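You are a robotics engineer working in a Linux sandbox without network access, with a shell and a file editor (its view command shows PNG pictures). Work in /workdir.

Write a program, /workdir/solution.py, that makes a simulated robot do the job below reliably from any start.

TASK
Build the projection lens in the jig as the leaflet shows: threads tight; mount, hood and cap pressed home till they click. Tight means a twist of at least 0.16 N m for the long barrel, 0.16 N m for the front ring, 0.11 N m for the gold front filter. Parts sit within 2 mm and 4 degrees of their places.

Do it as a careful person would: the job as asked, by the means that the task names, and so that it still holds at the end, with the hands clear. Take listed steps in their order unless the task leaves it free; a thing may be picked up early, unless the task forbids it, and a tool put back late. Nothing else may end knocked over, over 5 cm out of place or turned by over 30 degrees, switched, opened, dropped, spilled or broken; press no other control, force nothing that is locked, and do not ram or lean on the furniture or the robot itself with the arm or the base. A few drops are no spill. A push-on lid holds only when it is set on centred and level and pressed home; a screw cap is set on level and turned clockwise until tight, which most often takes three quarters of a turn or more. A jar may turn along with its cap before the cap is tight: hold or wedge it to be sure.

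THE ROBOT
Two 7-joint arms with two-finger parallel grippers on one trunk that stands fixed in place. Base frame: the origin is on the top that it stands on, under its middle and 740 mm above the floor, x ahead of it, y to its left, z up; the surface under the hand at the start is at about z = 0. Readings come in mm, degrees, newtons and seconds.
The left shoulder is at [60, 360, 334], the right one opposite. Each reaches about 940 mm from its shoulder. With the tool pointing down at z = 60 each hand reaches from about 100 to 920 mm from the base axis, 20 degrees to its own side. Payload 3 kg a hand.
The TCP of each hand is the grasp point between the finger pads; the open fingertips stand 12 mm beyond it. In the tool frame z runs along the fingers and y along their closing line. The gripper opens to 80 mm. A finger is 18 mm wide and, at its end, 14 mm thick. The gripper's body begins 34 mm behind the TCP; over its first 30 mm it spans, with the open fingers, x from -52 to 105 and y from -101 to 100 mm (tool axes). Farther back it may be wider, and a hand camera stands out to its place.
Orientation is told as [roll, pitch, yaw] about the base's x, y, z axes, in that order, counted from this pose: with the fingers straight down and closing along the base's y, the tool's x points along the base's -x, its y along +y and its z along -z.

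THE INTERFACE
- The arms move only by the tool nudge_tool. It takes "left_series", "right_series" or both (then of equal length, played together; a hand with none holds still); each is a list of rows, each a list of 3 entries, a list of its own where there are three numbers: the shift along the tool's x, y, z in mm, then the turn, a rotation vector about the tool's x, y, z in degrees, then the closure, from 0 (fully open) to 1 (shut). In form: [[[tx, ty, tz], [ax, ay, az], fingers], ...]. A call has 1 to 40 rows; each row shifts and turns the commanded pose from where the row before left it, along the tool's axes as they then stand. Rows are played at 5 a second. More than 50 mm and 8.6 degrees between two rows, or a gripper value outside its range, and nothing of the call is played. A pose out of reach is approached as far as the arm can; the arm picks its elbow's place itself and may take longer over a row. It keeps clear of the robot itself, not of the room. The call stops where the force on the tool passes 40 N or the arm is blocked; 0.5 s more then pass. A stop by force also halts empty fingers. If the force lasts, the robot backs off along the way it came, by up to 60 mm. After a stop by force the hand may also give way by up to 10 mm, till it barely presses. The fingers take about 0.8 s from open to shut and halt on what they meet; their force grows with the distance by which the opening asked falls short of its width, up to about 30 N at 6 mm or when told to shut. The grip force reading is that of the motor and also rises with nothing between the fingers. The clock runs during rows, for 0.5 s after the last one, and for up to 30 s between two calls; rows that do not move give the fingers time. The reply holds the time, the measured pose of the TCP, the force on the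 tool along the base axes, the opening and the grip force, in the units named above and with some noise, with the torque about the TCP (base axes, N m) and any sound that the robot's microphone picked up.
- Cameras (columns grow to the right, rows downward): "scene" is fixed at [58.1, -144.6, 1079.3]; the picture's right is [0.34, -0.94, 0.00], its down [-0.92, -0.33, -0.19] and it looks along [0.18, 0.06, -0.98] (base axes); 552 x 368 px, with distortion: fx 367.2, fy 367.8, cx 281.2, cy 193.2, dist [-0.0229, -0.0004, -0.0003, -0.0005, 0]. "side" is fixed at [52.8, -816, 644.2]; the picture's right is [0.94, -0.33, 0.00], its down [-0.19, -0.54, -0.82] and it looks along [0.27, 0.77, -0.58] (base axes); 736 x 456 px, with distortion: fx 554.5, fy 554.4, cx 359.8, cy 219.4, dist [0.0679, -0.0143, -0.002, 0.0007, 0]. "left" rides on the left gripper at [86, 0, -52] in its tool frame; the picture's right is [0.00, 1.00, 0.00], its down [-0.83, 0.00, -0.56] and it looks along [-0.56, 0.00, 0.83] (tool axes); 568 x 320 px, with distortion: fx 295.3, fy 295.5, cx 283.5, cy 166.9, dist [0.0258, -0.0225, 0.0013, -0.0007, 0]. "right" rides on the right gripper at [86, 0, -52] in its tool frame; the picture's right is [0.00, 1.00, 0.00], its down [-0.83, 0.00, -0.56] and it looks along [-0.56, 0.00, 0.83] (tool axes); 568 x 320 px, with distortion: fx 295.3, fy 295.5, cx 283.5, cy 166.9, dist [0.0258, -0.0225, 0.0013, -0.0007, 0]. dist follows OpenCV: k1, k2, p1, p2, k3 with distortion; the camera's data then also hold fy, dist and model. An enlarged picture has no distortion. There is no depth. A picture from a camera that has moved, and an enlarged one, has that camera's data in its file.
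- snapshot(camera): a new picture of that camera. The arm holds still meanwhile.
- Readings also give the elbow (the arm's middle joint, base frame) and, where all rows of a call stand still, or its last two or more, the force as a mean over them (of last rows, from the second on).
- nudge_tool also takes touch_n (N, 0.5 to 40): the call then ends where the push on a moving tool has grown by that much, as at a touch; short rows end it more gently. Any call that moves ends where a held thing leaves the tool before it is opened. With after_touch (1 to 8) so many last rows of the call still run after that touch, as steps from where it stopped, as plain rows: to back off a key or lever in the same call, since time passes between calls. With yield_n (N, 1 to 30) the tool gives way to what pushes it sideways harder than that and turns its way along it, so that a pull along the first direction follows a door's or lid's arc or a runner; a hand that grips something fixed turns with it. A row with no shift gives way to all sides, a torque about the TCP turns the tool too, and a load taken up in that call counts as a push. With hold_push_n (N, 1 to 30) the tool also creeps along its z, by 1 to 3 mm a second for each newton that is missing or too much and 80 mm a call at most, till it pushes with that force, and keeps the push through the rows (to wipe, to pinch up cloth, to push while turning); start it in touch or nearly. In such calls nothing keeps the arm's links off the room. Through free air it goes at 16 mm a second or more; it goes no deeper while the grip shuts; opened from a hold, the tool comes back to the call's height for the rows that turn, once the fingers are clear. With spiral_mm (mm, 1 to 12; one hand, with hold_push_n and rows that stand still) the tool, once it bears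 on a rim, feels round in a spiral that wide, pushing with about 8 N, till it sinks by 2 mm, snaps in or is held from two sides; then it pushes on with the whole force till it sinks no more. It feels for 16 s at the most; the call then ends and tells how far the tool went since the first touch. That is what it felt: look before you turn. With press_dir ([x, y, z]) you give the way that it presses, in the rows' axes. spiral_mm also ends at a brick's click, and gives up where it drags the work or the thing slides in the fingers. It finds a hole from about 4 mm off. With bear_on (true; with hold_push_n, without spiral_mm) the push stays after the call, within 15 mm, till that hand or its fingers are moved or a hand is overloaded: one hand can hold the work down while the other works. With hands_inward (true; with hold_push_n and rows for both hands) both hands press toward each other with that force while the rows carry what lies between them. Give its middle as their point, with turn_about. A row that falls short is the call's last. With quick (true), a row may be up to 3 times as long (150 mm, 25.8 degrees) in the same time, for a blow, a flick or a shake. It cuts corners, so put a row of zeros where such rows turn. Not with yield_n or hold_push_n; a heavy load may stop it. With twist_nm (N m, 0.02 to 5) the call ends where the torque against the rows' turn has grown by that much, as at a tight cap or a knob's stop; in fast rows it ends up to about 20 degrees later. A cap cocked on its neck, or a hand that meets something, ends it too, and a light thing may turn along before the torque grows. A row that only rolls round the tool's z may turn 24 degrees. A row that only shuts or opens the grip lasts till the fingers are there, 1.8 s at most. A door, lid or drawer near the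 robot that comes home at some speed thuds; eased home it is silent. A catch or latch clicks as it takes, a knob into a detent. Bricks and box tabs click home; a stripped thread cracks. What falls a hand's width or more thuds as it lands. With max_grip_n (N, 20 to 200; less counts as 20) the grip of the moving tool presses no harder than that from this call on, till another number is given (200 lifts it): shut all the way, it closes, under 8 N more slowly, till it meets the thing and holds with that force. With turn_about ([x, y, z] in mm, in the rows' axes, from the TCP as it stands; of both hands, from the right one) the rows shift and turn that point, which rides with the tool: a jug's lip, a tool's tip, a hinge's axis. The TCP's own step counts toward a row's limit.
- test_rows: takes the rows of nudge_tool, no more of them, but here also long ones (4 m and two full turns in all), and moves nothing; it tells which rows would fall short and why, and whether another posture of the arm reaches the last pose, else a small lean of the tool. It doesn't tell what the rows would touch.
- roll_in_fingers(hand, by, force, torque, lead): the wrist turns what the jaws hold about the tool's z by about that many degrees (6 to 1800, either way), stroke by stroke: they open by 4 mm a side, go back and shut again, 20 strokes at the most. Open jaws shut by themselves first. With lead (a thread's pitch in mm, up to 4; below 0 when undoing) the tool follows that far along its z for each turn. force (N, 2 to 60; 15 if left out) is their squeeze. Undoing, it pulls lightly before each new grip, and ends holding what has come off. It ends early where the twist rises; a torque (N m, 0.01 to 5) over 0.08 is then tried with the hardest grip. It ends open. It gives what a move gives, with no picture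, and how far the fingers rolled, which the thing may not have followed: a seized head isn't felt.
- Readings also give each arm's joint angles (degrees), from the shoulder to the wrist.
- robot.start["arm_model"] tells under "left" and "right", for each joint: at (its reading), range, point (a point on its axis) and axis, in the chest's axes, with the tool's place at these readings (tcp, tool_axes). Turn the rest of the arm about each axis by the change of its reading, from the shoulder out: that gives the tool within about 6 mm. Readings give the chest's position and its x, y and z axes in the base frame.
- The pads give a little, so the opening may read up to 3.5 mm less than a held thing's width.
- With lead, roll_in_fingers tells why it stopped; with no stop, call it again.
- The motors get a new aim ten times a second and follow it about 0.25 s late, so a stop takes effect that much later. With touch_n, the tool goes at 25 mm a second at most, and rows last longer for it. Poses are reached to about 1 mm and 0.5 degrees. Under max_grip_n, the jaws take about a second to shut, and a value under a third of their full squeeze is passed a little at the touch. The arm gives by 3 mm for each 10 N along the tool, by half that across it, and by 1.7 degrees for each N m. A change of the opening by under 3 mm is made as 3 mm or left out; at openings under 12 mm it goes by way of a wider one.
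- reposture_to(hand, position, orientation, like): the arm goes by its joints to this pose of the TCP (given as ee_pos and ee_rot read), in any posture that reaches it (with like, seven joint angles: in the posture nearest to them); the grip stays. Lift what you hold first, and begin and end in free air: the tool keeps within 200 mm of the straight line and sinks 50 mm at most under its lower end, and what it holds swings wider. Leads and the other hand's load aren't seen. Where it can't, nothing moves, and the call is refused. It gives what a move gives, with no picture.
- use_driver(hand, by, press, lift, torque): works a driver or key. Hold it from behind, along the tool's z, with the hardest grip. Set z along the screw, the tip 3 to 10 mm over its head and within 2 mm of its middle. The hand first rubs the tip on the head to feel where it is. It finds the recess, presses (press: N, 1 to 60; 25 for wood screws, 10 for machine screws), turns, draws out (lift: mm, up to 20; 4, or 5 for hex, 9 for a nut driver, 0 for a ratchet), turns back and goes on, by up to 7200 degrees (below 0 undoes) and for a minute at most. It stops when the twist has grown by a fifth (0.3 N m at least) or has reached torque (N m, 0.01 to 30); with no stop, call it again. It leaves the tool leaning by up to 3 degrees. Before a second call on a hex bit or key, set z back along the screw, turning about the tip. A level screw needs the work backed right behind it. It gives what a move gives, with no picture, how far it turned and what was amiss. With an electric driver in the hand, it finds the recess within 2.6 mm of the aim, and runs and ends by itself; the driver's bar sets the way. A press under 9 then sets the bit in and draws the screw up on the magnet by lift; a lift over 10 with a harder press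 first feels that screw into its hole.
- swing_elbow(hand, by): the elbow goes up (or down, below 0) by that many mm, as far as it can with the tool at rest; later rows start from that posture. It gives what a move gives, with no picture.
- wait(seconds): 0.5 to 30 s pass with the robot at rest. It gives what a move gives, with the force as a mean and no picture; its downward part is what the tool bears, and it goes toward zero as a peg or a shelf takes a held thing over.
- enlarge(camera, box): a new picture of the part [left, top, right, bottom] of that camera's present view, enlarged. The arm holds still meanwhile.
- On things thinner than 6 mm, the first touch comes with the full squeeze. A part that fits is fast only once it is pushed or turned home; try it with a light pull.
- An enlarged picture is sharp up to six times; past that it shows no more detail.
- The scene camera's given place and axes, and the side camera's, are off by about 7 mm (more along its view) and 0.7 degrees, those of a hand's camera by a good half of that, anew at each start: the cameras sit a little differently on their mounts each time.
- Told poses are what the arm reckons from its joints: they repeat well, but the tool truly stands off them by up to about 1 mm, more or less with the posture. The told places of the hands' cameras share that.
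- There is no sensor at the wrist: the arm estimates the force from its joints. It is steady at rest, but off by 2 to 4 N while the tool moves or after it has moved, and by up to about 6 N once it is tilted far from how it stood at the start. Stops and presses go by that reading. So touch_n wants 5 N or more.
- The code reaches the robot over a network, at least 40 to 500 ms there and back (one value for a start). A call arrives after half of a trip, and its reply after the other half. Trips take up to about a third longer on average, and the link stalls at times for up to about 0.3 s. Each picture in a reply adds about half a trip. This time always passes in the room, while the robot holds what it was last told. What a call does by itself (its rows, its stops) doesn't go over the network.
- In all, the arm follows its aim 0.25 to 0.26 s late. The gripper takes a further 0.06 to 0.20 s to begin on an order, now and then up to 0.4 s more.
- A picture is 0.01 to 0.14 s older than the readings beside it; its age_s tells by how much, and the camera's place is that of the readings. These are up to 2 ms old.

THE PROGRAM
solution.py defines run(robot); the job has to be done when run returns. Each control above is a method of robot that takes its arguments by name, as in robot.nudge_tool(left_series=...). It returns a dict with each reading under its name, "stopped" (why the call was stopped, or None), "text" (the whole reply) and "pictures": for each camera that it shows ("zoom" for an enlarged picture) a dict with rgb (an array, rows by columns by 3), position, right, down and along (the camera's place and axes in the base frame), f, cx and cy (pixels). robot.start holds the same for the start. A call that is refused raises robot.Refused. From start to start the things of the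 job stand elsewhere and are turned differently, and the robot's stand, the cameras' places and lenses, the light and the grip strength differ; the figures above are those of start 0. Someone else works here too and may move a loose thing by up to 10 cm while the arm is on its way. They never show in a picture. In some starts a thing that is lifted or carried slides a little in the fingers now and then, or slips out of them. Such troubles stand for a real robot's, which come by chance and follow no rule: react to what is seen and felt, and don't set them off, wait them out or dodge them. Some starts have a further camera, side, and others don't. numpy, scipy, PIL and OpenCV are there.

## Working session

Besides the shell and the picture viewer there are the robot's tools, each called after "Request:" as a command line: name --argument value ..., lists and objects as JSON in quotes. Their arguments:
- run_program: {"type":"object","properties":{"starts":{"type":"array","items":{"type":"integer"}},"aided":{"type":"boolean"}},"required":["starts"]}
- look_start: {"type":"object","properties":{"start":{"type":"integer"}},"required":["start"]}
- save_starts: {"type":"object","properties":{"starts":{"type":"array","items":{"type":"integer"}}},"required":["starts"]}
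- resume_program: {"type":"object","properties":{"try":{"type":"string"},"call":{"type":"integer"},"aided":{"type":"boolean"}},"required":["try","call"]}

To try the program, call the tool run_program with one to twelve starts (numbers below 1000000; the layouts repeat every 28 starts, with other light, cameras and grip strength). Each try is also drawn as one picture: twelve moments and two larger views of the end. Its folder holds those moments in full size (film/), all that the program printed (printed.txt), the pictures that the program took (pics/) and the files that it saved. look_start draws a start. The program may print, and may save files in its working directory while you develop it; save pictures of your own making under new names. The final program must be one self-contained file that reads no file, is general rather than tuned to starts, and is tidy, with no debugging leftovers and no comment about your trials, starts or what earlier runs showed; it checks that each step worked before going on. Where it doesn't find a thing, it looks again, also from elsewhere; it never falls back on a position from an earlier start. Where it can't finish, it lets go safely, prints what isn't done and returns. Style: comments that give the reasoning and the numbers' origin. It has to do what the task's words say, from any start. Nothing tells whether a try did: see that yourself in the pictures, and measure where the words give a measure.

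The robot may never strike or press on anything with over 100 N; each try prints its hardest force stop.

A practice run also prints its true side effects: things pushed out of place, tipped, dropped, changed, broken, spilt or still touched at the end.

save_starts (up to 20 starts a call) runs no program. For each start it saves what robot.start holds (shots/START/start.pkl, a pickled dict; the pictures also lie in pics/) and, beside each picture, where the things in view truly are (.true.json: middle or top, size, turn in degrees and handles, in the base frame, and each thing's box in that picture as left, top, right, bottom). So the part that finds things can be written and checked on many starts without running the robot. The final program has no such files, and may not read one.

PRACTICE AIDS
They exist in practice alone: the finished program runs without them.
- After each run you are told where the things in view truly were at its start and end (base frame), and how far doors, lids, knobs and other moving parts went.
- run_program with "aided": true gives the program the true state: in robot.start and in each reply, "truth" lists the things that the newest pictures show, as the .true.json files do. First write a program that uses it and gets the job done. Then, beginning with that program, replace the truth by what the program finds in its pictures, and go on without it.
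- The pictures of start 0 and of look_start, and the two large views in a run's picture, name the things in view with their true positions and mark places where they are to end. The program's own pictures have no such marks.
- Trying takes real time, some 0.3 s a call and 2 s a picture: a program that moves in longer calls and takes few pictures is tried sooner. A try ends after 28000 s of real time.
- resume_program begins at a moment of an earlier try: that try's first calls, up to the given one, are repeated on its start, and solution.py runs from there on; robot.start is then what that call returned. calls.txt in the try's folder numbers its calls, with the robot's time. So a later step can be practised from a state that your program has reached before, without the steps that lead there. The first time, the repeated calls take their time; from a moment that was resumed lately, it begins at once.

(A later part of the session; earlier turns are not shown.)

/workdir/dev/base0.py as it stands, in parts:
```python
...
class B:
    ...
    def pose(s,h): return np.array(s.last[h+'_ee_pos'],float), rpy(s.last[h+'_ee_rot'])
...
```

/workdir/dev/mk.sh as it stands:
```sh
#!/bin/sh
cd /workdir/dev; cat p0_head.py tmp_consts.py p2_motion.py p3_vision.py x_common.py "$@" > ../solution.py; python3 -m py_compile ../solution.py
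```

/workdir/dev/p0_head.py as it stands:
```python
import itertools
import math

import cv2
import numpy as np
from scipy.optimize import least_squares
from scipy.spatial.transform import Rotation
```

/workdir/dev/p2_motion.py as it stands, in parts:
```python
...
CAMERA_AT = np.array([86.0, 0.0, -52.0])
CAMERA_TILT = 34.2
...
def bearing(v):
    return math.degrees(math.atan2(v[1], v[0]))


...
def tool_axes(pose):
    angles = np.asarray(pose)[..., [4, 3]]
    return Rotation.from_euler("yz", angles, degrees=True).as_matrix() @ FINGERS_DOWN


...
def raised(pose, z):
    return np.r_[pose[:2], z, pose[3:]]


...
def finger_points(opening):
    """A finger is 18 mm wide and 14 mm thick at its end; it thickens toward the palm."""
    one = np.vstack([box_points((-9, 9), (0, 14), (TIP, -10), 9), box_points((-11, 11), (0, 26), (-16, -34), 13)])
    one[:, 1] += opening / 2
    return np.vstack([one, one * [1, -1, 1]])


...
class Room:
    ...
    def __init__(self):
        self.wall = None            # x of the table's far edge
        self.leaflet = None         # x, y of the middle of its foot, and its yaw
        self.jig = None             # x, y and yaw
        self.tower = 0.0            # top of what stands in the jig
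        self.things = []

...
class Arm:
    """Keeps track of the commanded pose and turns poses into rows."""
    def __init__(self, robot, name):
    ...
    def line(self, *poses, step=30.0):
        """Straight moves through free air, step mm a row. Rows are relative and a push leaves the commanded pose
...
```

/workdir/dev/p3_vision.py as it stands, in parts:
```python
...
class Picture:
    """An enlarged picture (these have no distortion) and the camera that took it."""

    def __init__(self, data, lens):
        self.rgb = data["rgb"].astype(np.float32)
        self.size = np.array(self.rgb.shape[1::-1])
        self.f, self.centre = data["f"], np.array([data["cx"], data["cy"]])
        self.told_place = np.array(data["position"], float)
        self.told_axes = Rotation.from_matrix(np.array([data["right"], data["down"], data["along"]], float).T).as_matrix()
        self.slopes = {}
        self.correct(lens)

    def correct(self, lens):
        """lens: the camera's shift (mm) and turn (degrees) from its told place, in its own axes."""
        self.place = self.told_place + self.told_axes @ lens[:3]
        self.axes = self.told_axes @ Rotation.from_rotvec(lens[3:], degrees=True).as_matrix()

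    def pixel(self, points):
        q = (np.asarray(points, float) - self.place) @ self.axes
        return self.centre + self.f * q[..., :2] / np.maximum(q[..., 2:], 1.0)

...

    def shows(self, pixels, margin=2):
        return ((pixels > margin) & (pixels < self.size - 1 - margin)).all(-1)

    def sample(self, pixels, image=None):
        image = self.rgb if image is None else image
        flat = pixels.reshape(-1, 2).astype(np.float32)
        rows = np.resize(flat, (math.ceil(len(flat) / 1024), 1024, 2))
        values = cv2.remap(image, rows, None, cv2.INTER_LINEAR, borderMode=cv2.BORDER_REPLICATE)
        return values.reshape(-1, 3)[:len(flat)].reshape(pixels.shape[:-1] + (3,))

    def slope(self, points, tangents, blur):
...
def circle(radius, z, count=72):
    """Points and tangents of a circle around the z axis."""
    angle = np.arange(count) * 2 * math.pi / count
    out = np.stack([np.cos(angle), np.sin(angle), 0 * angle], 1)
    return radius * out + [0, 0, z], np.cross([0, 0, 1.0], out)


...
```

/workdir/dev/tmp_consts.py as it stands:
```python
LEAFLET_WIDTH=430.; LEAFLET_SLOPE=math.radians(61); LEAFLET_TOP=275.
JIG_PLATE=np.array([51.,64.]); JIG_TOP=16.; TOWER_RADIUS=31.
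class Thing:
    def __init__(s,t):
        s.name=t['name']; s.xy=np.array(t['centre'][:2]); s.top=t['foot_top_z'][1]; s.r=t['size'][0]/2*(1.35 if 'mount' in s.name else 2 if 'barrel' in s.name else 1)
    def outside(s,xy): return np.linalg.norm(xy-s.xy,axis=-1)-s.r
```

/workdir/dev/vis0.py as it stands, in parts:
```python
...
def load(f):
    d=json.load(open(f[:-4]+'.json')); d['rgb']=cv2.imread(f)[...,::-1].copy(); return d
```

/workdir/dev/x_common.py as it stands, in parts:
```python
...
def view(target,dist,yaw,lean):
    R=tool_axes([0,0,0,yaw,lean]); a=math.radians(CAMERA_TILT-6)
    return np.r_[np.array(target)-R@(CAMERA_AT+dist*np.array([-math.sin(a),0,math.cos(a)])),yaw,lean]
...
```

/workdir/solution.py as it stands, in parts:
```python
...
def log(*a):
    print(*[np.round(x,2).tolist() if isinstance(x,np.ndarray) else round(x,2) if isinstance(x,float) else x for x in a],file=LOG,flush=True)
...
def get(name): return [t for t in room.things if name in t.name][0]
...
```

View /workdir/pics/a.png

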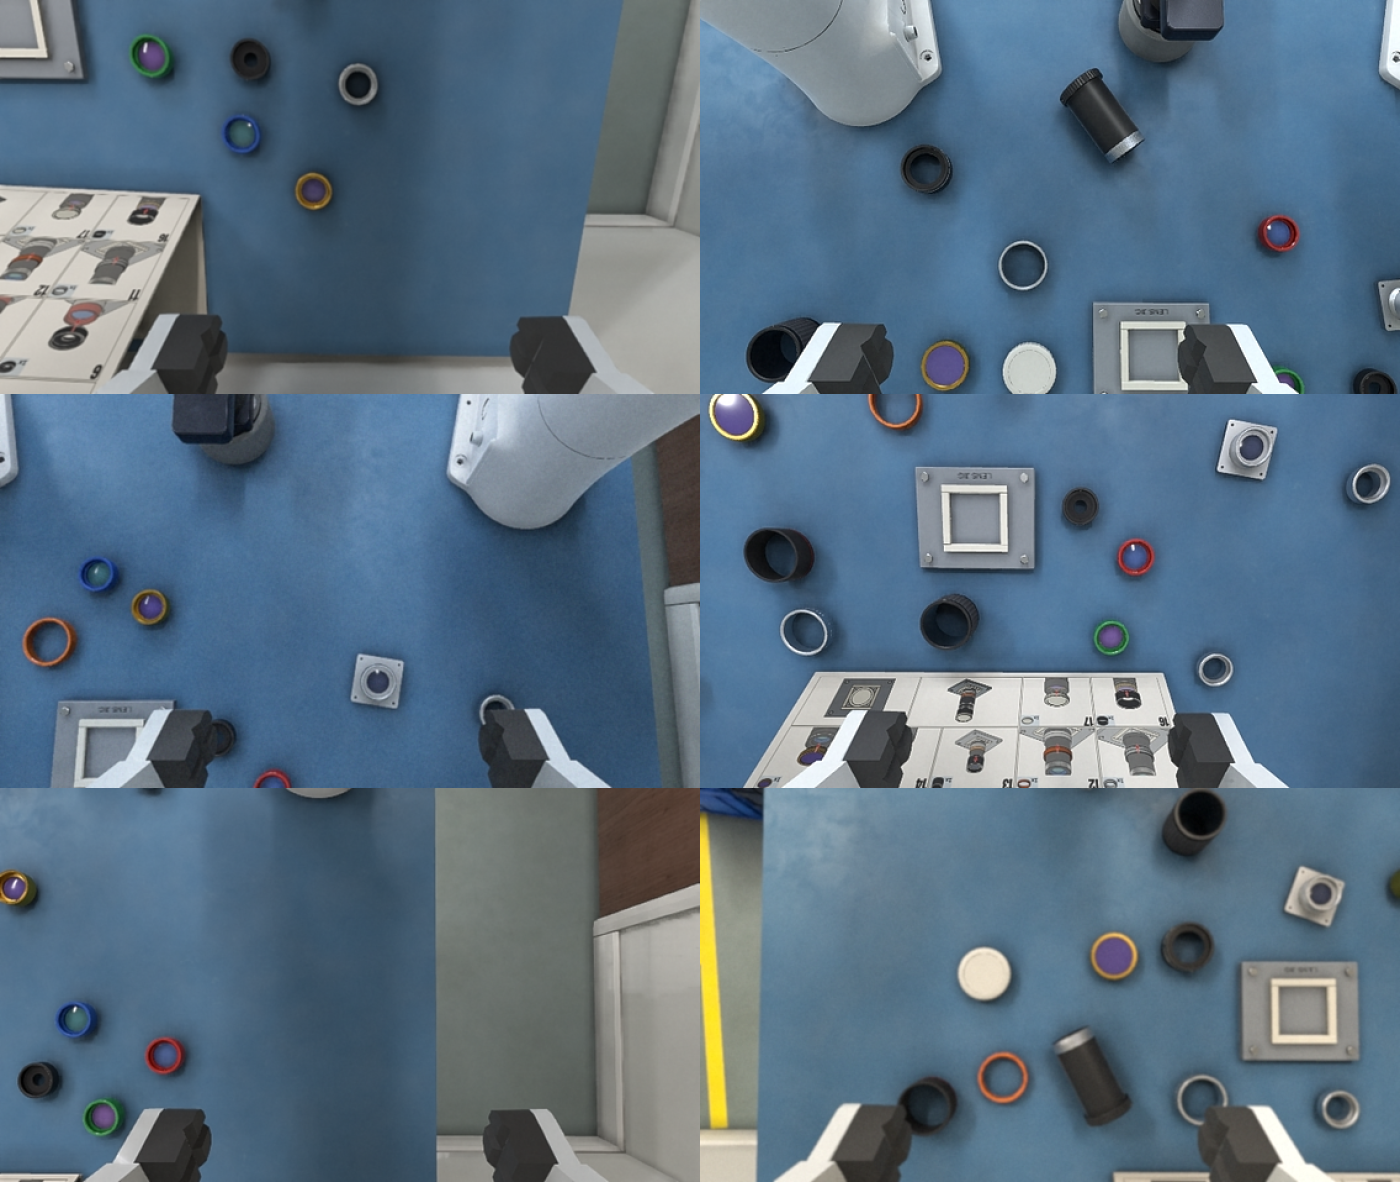

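```bash
cd /workdir; grep -n "jig" runs/011_start33/solution.py | tail -8 | cut -c1-260; cat > t10.py <<'EOF'
import pickle,json,glob,numpy as np,cv2,sys
src=''.join(open('dev/'+f).read() for f in ('p0_head.py','tmp_consts.py','p2_motion.py','p3_vision.py')); exec(src)
o=set()
for s in range(28):
    T=json.load(open(glob.glob(f'/workdir/shots/{s}/pics/*scene.true.json')[0])); T=T if isinstance(T,list) else T.get('things',T)
    o.add(tuple(t['name'] for t in T))
    for t in T:
        if t['foot_top_z'][0]!=0 and s<2: print(t)
print(len(o))
XS,YS=np.arange(-100,820,2.),np.arange(-720,721,2.)
G=np.stack(np.meshgrid(XS,YS,indexing='ij'),-1)
ims=[]
for s,i in ((28,0),(28,6),(33,2),(33,7),(34,1),(34,5)):
    S=pickle.load(open(f'/workdir/runs/010_start{s}/survey.pkl','rb')); p=Picture(S[0][i][1],np.zeros(6))
    l=np.log(cv2.GaussianBlur(p.rgb,(0,0),.8)+12); ch=np.stack([l[...,0]-l[...,1],l[...,2]-l[...,1]],-1); lum=l.mean(-1)
    blue=(ch[...,1]-ch[...,0])>.3; m=np.median(ch[blue],0); print(m,blue.mean())
    d=np.linalg.norm(ch-m,axis=-1); w=(d<.12).astype(np.float32)
    bg=cv2.GaussianBlur(l*w[...,None],(0,0),14)/(cv2.GaussianBlur(w,(0,0),14)[...,None]+1e-6)
    e=l-bg; e=np.where(cv2.GaussianBlur(w,(0,0),14)[...,None]>.02,e,1); dl=e.mean(-1); dc=np.linalg.norm(e-dl[...,None],axis=-1)
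    v=np.clip(np.stack([dc/.2,abs(dl)/.7,d/.4],-1)*255,0,255).astype(np.uint8)
    ims.append(v)
cv2.imwrite('/workdir/pics/a.png',np.vstack([np.hstack(ims[i:i+2]) for i in (0,2,4)])[...,::-1])
EOF
python3 t10.py
```

```text
104:        self.jig = None             # x, y and yaw
105:        self.tower = 0.0            # top of what stands in the jig
115:        if "jig" not in without:
116:            local = abs((xy - self.jig[:2]) @ np.array([unit(self.jig[2]), unit(self.jig[2] + 90)]).T) - JIG_PLATE
118:            d = np.minimum(d, solid_distance(np.linalg.norm(xy - self.jig[:2], axis=-1) - TOWER_RADIUS, z - self.tower))
267:    L,R=Arm(robot,'left'),Arm(robot,'right'); room=Room(); room.wall=775; room.leaflet=np.array([572,-115,0.]); room.jig=np.array([390,-122,0.])
272:        ok=travel(room,a,view([390,-122,14],d,yaw,lean)); out.append(('jig',None,zoomat(a,[390,-122,14],56)))
{'name': 'long barrel', 'centre': [129.0, -74.0, 25.0], 'size': [54.0, 54.0, 95.0], 'yaw': 36.0, 'tilt': 92, 'foot_top_z': [-4.0, 54.0], 'box': [258, 214, 284, 250]}
{'name': 'long barrel', 'centre': [503.0, -316.0, 25.0], 'size': [54.0, 54.0, 95.0], 'yaw': -79.0, 'tilt': 92, 'foot_top_z': [-4.0, 54.0], 'box': [401, 169, 449, 199]}
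1
[-0.3017149   0.20236778] 0.5860744403726433
[-0.3343935   0.22145319] 0.7820488763300808
[-0.35616207  0.2664976 ] 0.7373062828380944
[-0.32116222  0.23436785] 0.7213508322663252
[-0.27577972  0.18622684] 0.5777793721577111
[-0.2563269   0.14541197] 0.692436752174489
```

View /workdir/pics/a.png

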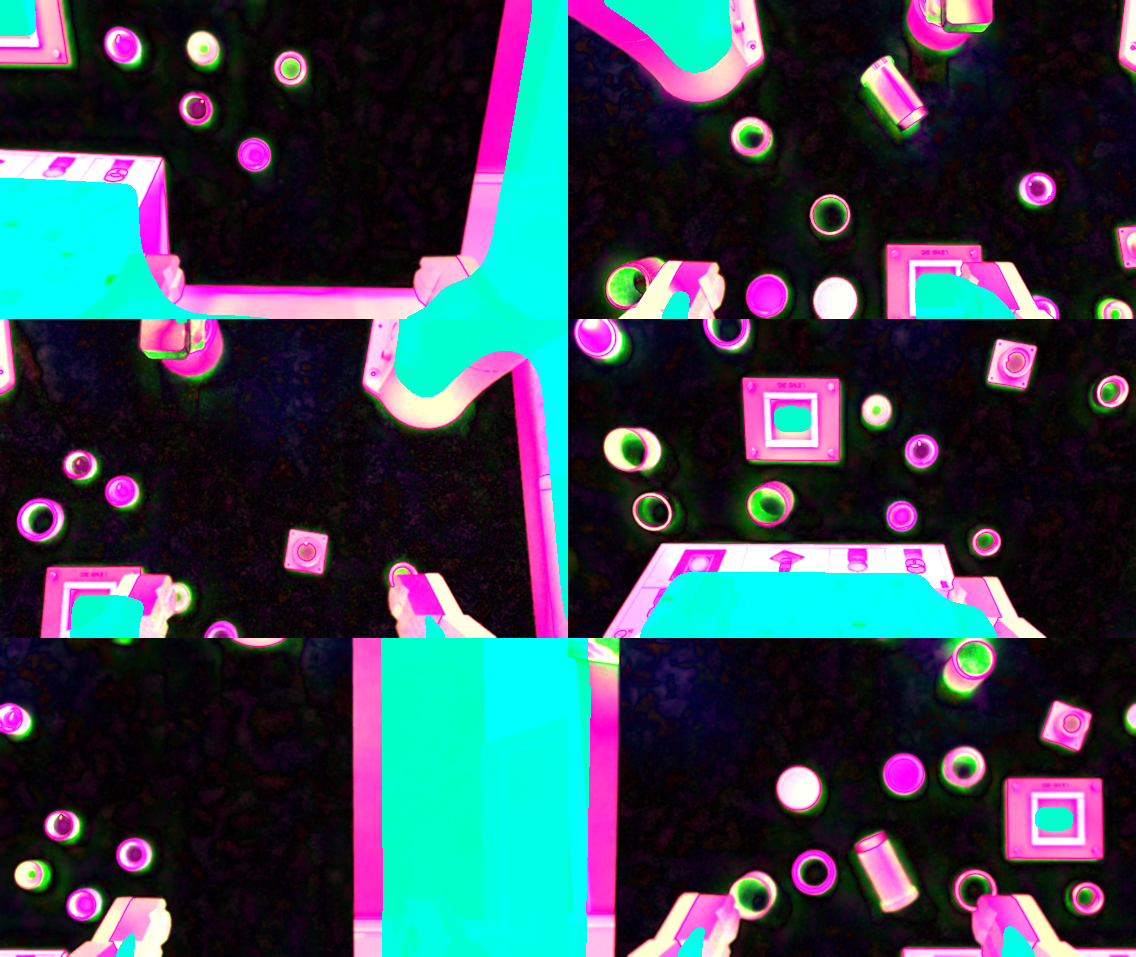

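```bash
cd /workdir; grep -n "for d,yaw,lean" runs/011_start33/solution.py | cut -c1-220; cat > t11.py <<'EOF'
import pickle,json,glob,numpy as np,cv2,sys
src=''.join(open('dev/'+f).read() for f in ('p0_head.py','tmp_consts.py','p2_motion.py','p3_vision.py')); exec(src)
P=[]
for s in range(28):
    T=json.load(open(glob.glob(f'/workdir/shots/{s}/pics/*scene.true.json')[0])); T=T if isinstance(T,list) else T.get('things',T)
    P+=[t['centre'][:2] for t in T]
P=np.array(P)
XS,YS=np.arange(-100,820,2.),np.arange(-720,721,2.)
G=np.stack(np.meshgrid(XS,YS,indexing='ij'),-1); G3=np.dstack([G,np.full(G.shape[:2],10.)])
a=math.radians(CAMERA_TILT); CA=np.array([[0,1,0],[-math.cos(a),0,-math.sin(a)],[-math.sin(a),0,math.cos(a)]]).T
def cover(pose):
    R=tool_axes(pose); C=pose[:3]+R@CAMERA_AT; A=R@CA
    q=(G3-C)@A; u=283.5+295*q[...,0]/q[...,2]; v=167+295*q[...,1]/q[...,2]
    ok=(u>0)&(u<568)&(v>0)&(v<320)&(q[...,2]>0)&~((v>252)&(abs(abs(u-283.5)-150)<65))
    for t in np.linspace(0,.8,17):
        W=G3+(C-G3)*t
        for b,r,h in(((60,360),75,400),((60,-360),75,400),((0,0),45,1000)): ok&=~((np.linalg.norm(W[...,:2]-b,axis=-1)<r)&(W[...,2]<h))
    ok&=(C[2]-10)/np.linalg.norm(G3-C,axis=-1)>.62
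    return cv2.erode(ok.astype(np.uint8),cv2.getStructuringElement(cv2.MORPH_ELLIPSE,(35,35)))
sets=eval(sys.argv[1]); ims=[]
for S in sets:
    n=sum(cover(np.array([x,y*sg,z,yaw*sg,l],float)) for x,y,z,yaw,l in S for sg in(1,-1))
    im=np.array([[0,0,0],[60,60,160],[60,140,60],[120,200,120]],np.uint8)[np.minimum(n,3)]
    for p in P: cv2.circle(im,(int((p[1]+720)/2),int((p[0]+100)/2)),2,(255,255,255),-1)
    ims.append(im); print(np.bincount([n[int((p[0]+100)/2),int((p[1]+720)/2)] for p in P]))
cv2.imwrite('pics/a.png',np.hstack(ims))
EOF
python3 t11.py "[[(540,330,330,0,20),(420,400,330,0,36),(300,140,330,0,40),(470,40,330,0,25)],[(560,420,330,0,20),(330,520,330,0,42),(300,130,330,0,42),(470,110,330,0,25)]]"
```

```text
[  0  36 125 192  85  10]
[  1  62 249 124   9   3]
```

View /workdir/pics/a.png

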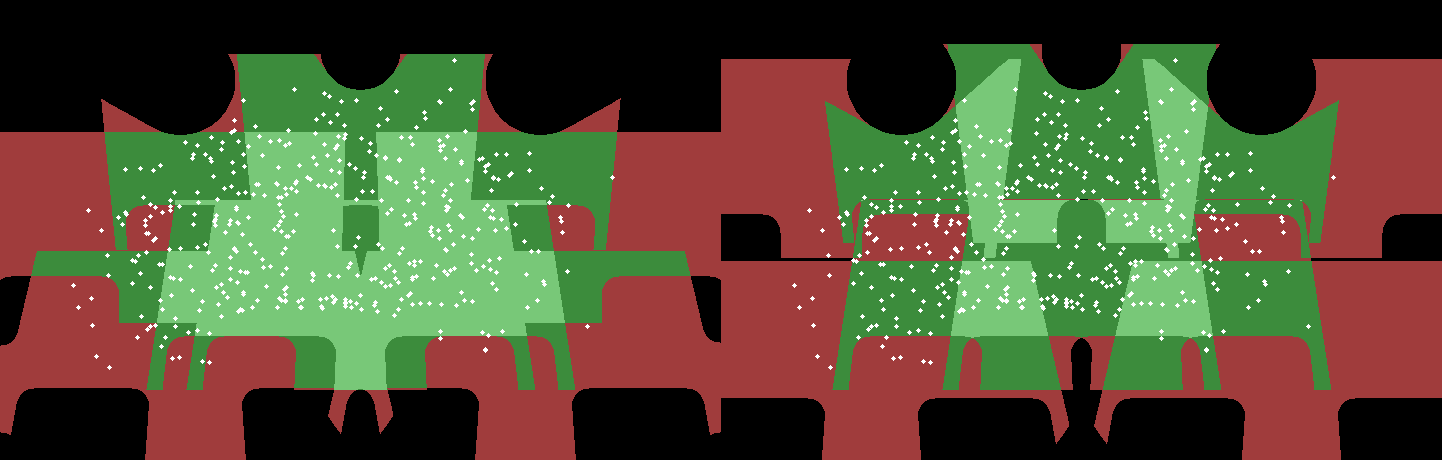

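```bash
cd /workdir; sed -n 270,271p runs/011_start33/solution.py | cut -c1-220
python3 - <<'EOF'
import re
s=open('dev/p3_vision.py').read()
s=s.replace('''    def __init__(self, data, lens):
        self.rgb = data["rgb"].astype(np.float32)''','''    def __init__(self, data, lens, fingers=()):
        self.rgb = data["rgb"].astype(np.float32)''')
s=s.replace('''        self.slopes = {}
        self.correct(lens)
''','''        self.slopes = {}
        self.correct(lens)
        self.clear = np.ones(self.rgb.shape[:2], np.uint8)      # where no finger is in the way
        for finger in fingers:
            cv2.fillConvexPoly(self.clear, cv2.convexHull(self.pixel(finger).astype(np.int32)), 0)
''')
s=s.replace('''    def shows(self, pixels, margin=2):
        return ((pixels > margin) & (pixels < self.size - 1 - margin)).all(-1)
''','''    def shows(self, pixels):
        """Which of these pixels lie in the picture and beside the fingers."""
        inside = np.clip(pixels, 2, self.size - 3)
        return (inside == pixels).all(-1) & (self.clear[inside[..., 1].astype(int), inside[..., 0].astype(int)] > 0)
''')
s=s.replace('''        return values.reshape(-1, 3)[:len(flat)].reshape(pixels.shape[:-1] + (3,))
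''','''        return values.reshape(-1, *image.shape[2:])[:len(flat)].reshape(pixels.shape[:-1] + image.shape[2:])

    @functools.cached_property
    def tone(self):
        """Colours on a log scale, on which shade and colour cast only add a constant."""
        return np.log(cv2.GaussianBlur(self.rgb, (0, 0), 0.8) + 12)

    @functools.cached_property
    def mat(self):
        """Which pixels have about the hue of the blue mat. It is the commonest bluish hue in any view of the table."""
        hue = self.tone[..., [0, 2]] - self.tone[..., [1]]
        bluish = hue[..., 1] - hue[..., 0] > 0.22
        return np.linalg.norm(hue - np.median(hue[bluish], 0), axis=-1) < 0.12 if bluish.any() else bluish

    @functools.cached_property
    def foreign(self):
        """How unlike the mat around it each pixel is, in hue or brightness. Above 1 it is not the mat."""
        weight = cv2.GaussianBlur(self.mat.astype(np.float32), (0, 0), 14)
        off = self.tone - cv2.GaussianBlur(self.tone * self.mat[..., None], (0, 0), 14) / (weight[..., None] + 1e-6)
        bright = off.mean(-1)
        unlike = np.hypot(np.linalg.norm(off - bright[..., None], axis=-1) / 0.11, bright / 0.55)
        return np.where(weight > 0.03, np.minimum(unlike, 3), 3).astype(np.float32)
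''')
open('dev/p3_vision.py','w').write(s)
s=open('dev/p0_head.py').read()
s=s.replace('import itertools','import functools\nimport itertools').replace('from scipy.optimize import least_squares','from scipy import ndimage\nfrom scipy.optimize import least_squares, linear_sum_assignment')
open('dev/p0_head.py','w').write(s)
EOF
cat > dev/p4_survey.py <<'EOF'


# --------------------------------------------------------------------------- the table seen from above

STEP = 2.0                      # mm for each cell of the plan
PLAN = np.stack(np.meshgrid(np.arange(-100, 860, STEP), np.arange(-760, 761, STEP), indexing="ij"), -1)


def plan_pixels(picture, z):
    """Where each cell of the plan, at that height, lies in the picture, and whether it is seen there."""
    pixels = picture.pixel(np.dstack([PLAN, np.full(PLAN.shape[:2], z)]))
    return pixels, picture.shows(pixels)


def blobs(picture):
    """Middle and half width of each patch that stands out from the mat and is seen whole."""
    pixels, seen = plan_pixels(picture, 10.0)
    solid = cv2.morphologyEx((seen & (picture.sample(pixels, picture.foreign) > 1)).astype(np.uint8),
                             cv2.MORPH_CLOSE, np.ones((3, 3))) > 0
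    holes, _ = ndimage.label(~solid)
    solid |= np.bincount(holes.ravel())[holes] * STEP ** 2 < 3000       # the mat shows through the rings
    depth = cv2.GaussianBlur(ndimage.distance_transform_edt(solid | ~seen) * STEP, (0, 0), 1.5)
    in_view = ndimage.distance_transform_edt(seen) * STEP
    found = []
    peaks = (depth == ndimage.maximum_filter(depth, 15)) & (depth > 8) & (depth < 70) & (in_view > depth + 6)
    for cell in sorted(map(tuple, np.argwhere(peaks)), key=lambda cell: -depth[cell]):
        # Most of the ground round a loose thing is mat; that rules out the leaflet and the robot's own body.
        around = (np.array(cell) + circle(1.45 * depth[cell] + 10, 0)[0][:, :2] / STEP).astype(int)
        around = tuple(np.clip(around, 0, np.array(seen.shape) - 1).T)
        if (seen & ~solid)[around].mean() > 0.45 and all(np.linalg.norm(PLAN[cell] - xy) > max(42, 1.3 * half)
                                                         for xy, half in found):
            found.append((PLAN[cell], depth[cell]))
    return found
EOF
cat > dev/x_s.py <<'EOF'
def picture(arm,around=None,half=50):
    box=[0,0,568,320]
    if around is not None:
        q=arm.axes.T@(np.array(around,float)-arm.at)-CAMERA_AT; a=math.radians(CAMERA_TILT)
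        z=q@[-math.sin(a),0,math.cos(a)]; u=283.5+295.3*q[1]/z; v=166.9+295.3*(q@[-math.cos(a),0,-math.sin(a)])/z
        hh=min(159,max(27,half*295.3/z)); w=hh*568/320
        u=np.clip(u,w,568-w); v=np.clip(v,hh,320-hh); box=[int(u-w),int(v-hh),int(u+w),int(v+hh)]
    r=arm.robot.enlarge(camera=arm.name,box=box); d=r['pictures']['zoom']
    f=finger_points(arm.width); f=(arm.at+f@arm.axes.T).reshape(2,-1,3)
    return Picture(d,arm.lens,f),dict(data=d,arm=arm.name,fingers=f,truth=r.get('truth'))
def run(robot):
    L,R=Arm(robot,'left'),Arm(robot,'right'); out=[]; T=robot.start['truth']
    for a in (L,R): a.line(raised(a.aim,340),np.array([500,480*a.side,350,0,0.]),step=45)
    jig=[]
    for a in (L,R):
        for x,y,l in ((540,330,20),(420,400,36),(300,140,40),(470,40,25)):
            a.line(np.array([x,y*a.side,330,0,l],float),step=45); p,d=picture(a); out.append(dict(d,tag='over'))
            for xy,half in blobs(p):
                if half>42: jig.append(xy)
                elif np.hypot(*xy)>60: out.append(dict(picture(a,[*xy,15],58)[1],tag='part',xy=xy,half=half))
        if a is R:
            r=robot.enlarge(camera='scene',box=[0,0,552,368]); out.append(dict(data=r['pictures']['zoom'],tag='scene'))
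        a.line(np.array([500,480*a.side,350,0,0.]),step=45)
    J=np.median(jig,0); log(J,len(jig),len(out))
    for a in (L,R):
        az=bearing(J-a.base)
        for d,yaw,lean in ((200,0,0),(170,70,0),(170,140,0),(230,70,20),(170,0,25),(170,-70,0)):
            g=view([*J,14],d,az-a.side*yaw,lean); a.line(raised(a.aim,max(a.aim[2],130)),raised(g,max(g[2],130)),g,step=45); out.append(dict(picture(a,[*J,14],60)[1],tag='jig',J=J)); log(a.name,g,a.at)
        a.line(raised(a.aim,250),np.array([*J,300,0,0.]),step=45)
        if a is R:
            a.line(np.array([400,J[1],280,180,-10.]),step=45); a.line(np.array([*J,300,0,0.]),step=45)
        a.line(np.array([500,480*a.side,350,0,0.]),step=45)
    pickle.dump((out,T),open('survey.pkl','wb'))
EOF
python3 - <<'EOF'
s=open('/workdir/dev/x_s.py').read()
s=s.replace('''        if a is R:
            a.line(np.array([400,J[1],280,180,-10.]),step=45); a.line(np.array([*J,300,0,0.]),step=45)
''','''        if a is R:
            a.line(np.array([330,J[1]/2-20,300,0,60.]),np.array([400,J[1]/2-20,330,0,75.]),step=45); out.append(dict(picture(a)[1],tag='leaf')); a.line(np.array([*J,330,0,0.]),step=45)
''').replace("a.line(np.array([330,J[1]/2-20,300,0,60.]),np.array([400,J[1]/2-20,330,0,75.]),step=45)","a.line(np.array([520,J[1],310,0,0.]),step=45)")
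open('/workdir/dev/x_s.py','w').write(s)
EOF
sed -i 's/p3_vision.py x_common.py/p3_vision.py p4_survey.py x_common.py/' dev/mk.sh; dev/mk.sh x_s.py; cat > t10.py <<'EOF'
import pickle,json,glob,numpy as np,cv2,sys,time
src=''.join(open('dev/'+f).read() for f in ('p0_head.py','tmp_consts.py','p2_motion.py','p3_vision.py','p4_survey.py')); exec(src)
for s in (28,33,34):
    S,T=pickle.load(open(f'/workdir/runs/010_start{s}/survey.pkl','rb')); P=np.array([t['centre'][:2] for t in T]); n=np.zeros(len(T),int); t0=time.time()
    for _,d in S:
        for xy,h in blobs(Picture(d,np.zeros(6))):
            e=np.linalg.norm(P-xy,axis=1)
            if e.min()<30: n[e.argmin()]+=1
            else: print(xy,round(h),end='; ')
    print(n,time.time()-t0)
EOF
python3 t10.py; python3 -c "
exec(open('/workdir/solution.py').read())
for d,yaw,lean in ((200,0,0),(170,70,0),(170,140,0),(230,70,20),(170,0,25),(170,-70,0)): print(view([390,0,14],d,45+yaw,lean).round())"; rm log.txt
```

```text
    a=R
    for yaw,lean,d in ((0,28,200),(0,5,200),(90,15,200),(170,15,200),(-60,15,200),(45,28,260)):
[ 86. -98.] 24; [388. -12.] 56; [388. -26.] 56; [3 2 3 4 4 3 3 4 4 1 4 1 2 3 2 4] 0.7396523952484131
[ 392. -114.] 54; [ 390. -132.] 54; [ 390. -116.] 54; [3 3 4 2 4 3 3 4 3 4 5 1 2 2 4 2] 0.7235755920410156
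[ 394. -120.] 56; [ 390. -118.] 56; [ 488. -342.] 24; [ 390. -118.] 56; [2 2 4 4 4 4 5 4 2 1 3 3 5 3 2 2] 0.7069733142852783
[384.  -6. 138.  45.   0.]
[388.   5. 112. 115.   0.]
[384.  -0. 112. 185.   0.]
[377.  27. 163. 115.  20.]
[423.  33. 100.  45.  25.]
[395.  -2. 112. -25.   0.]
```

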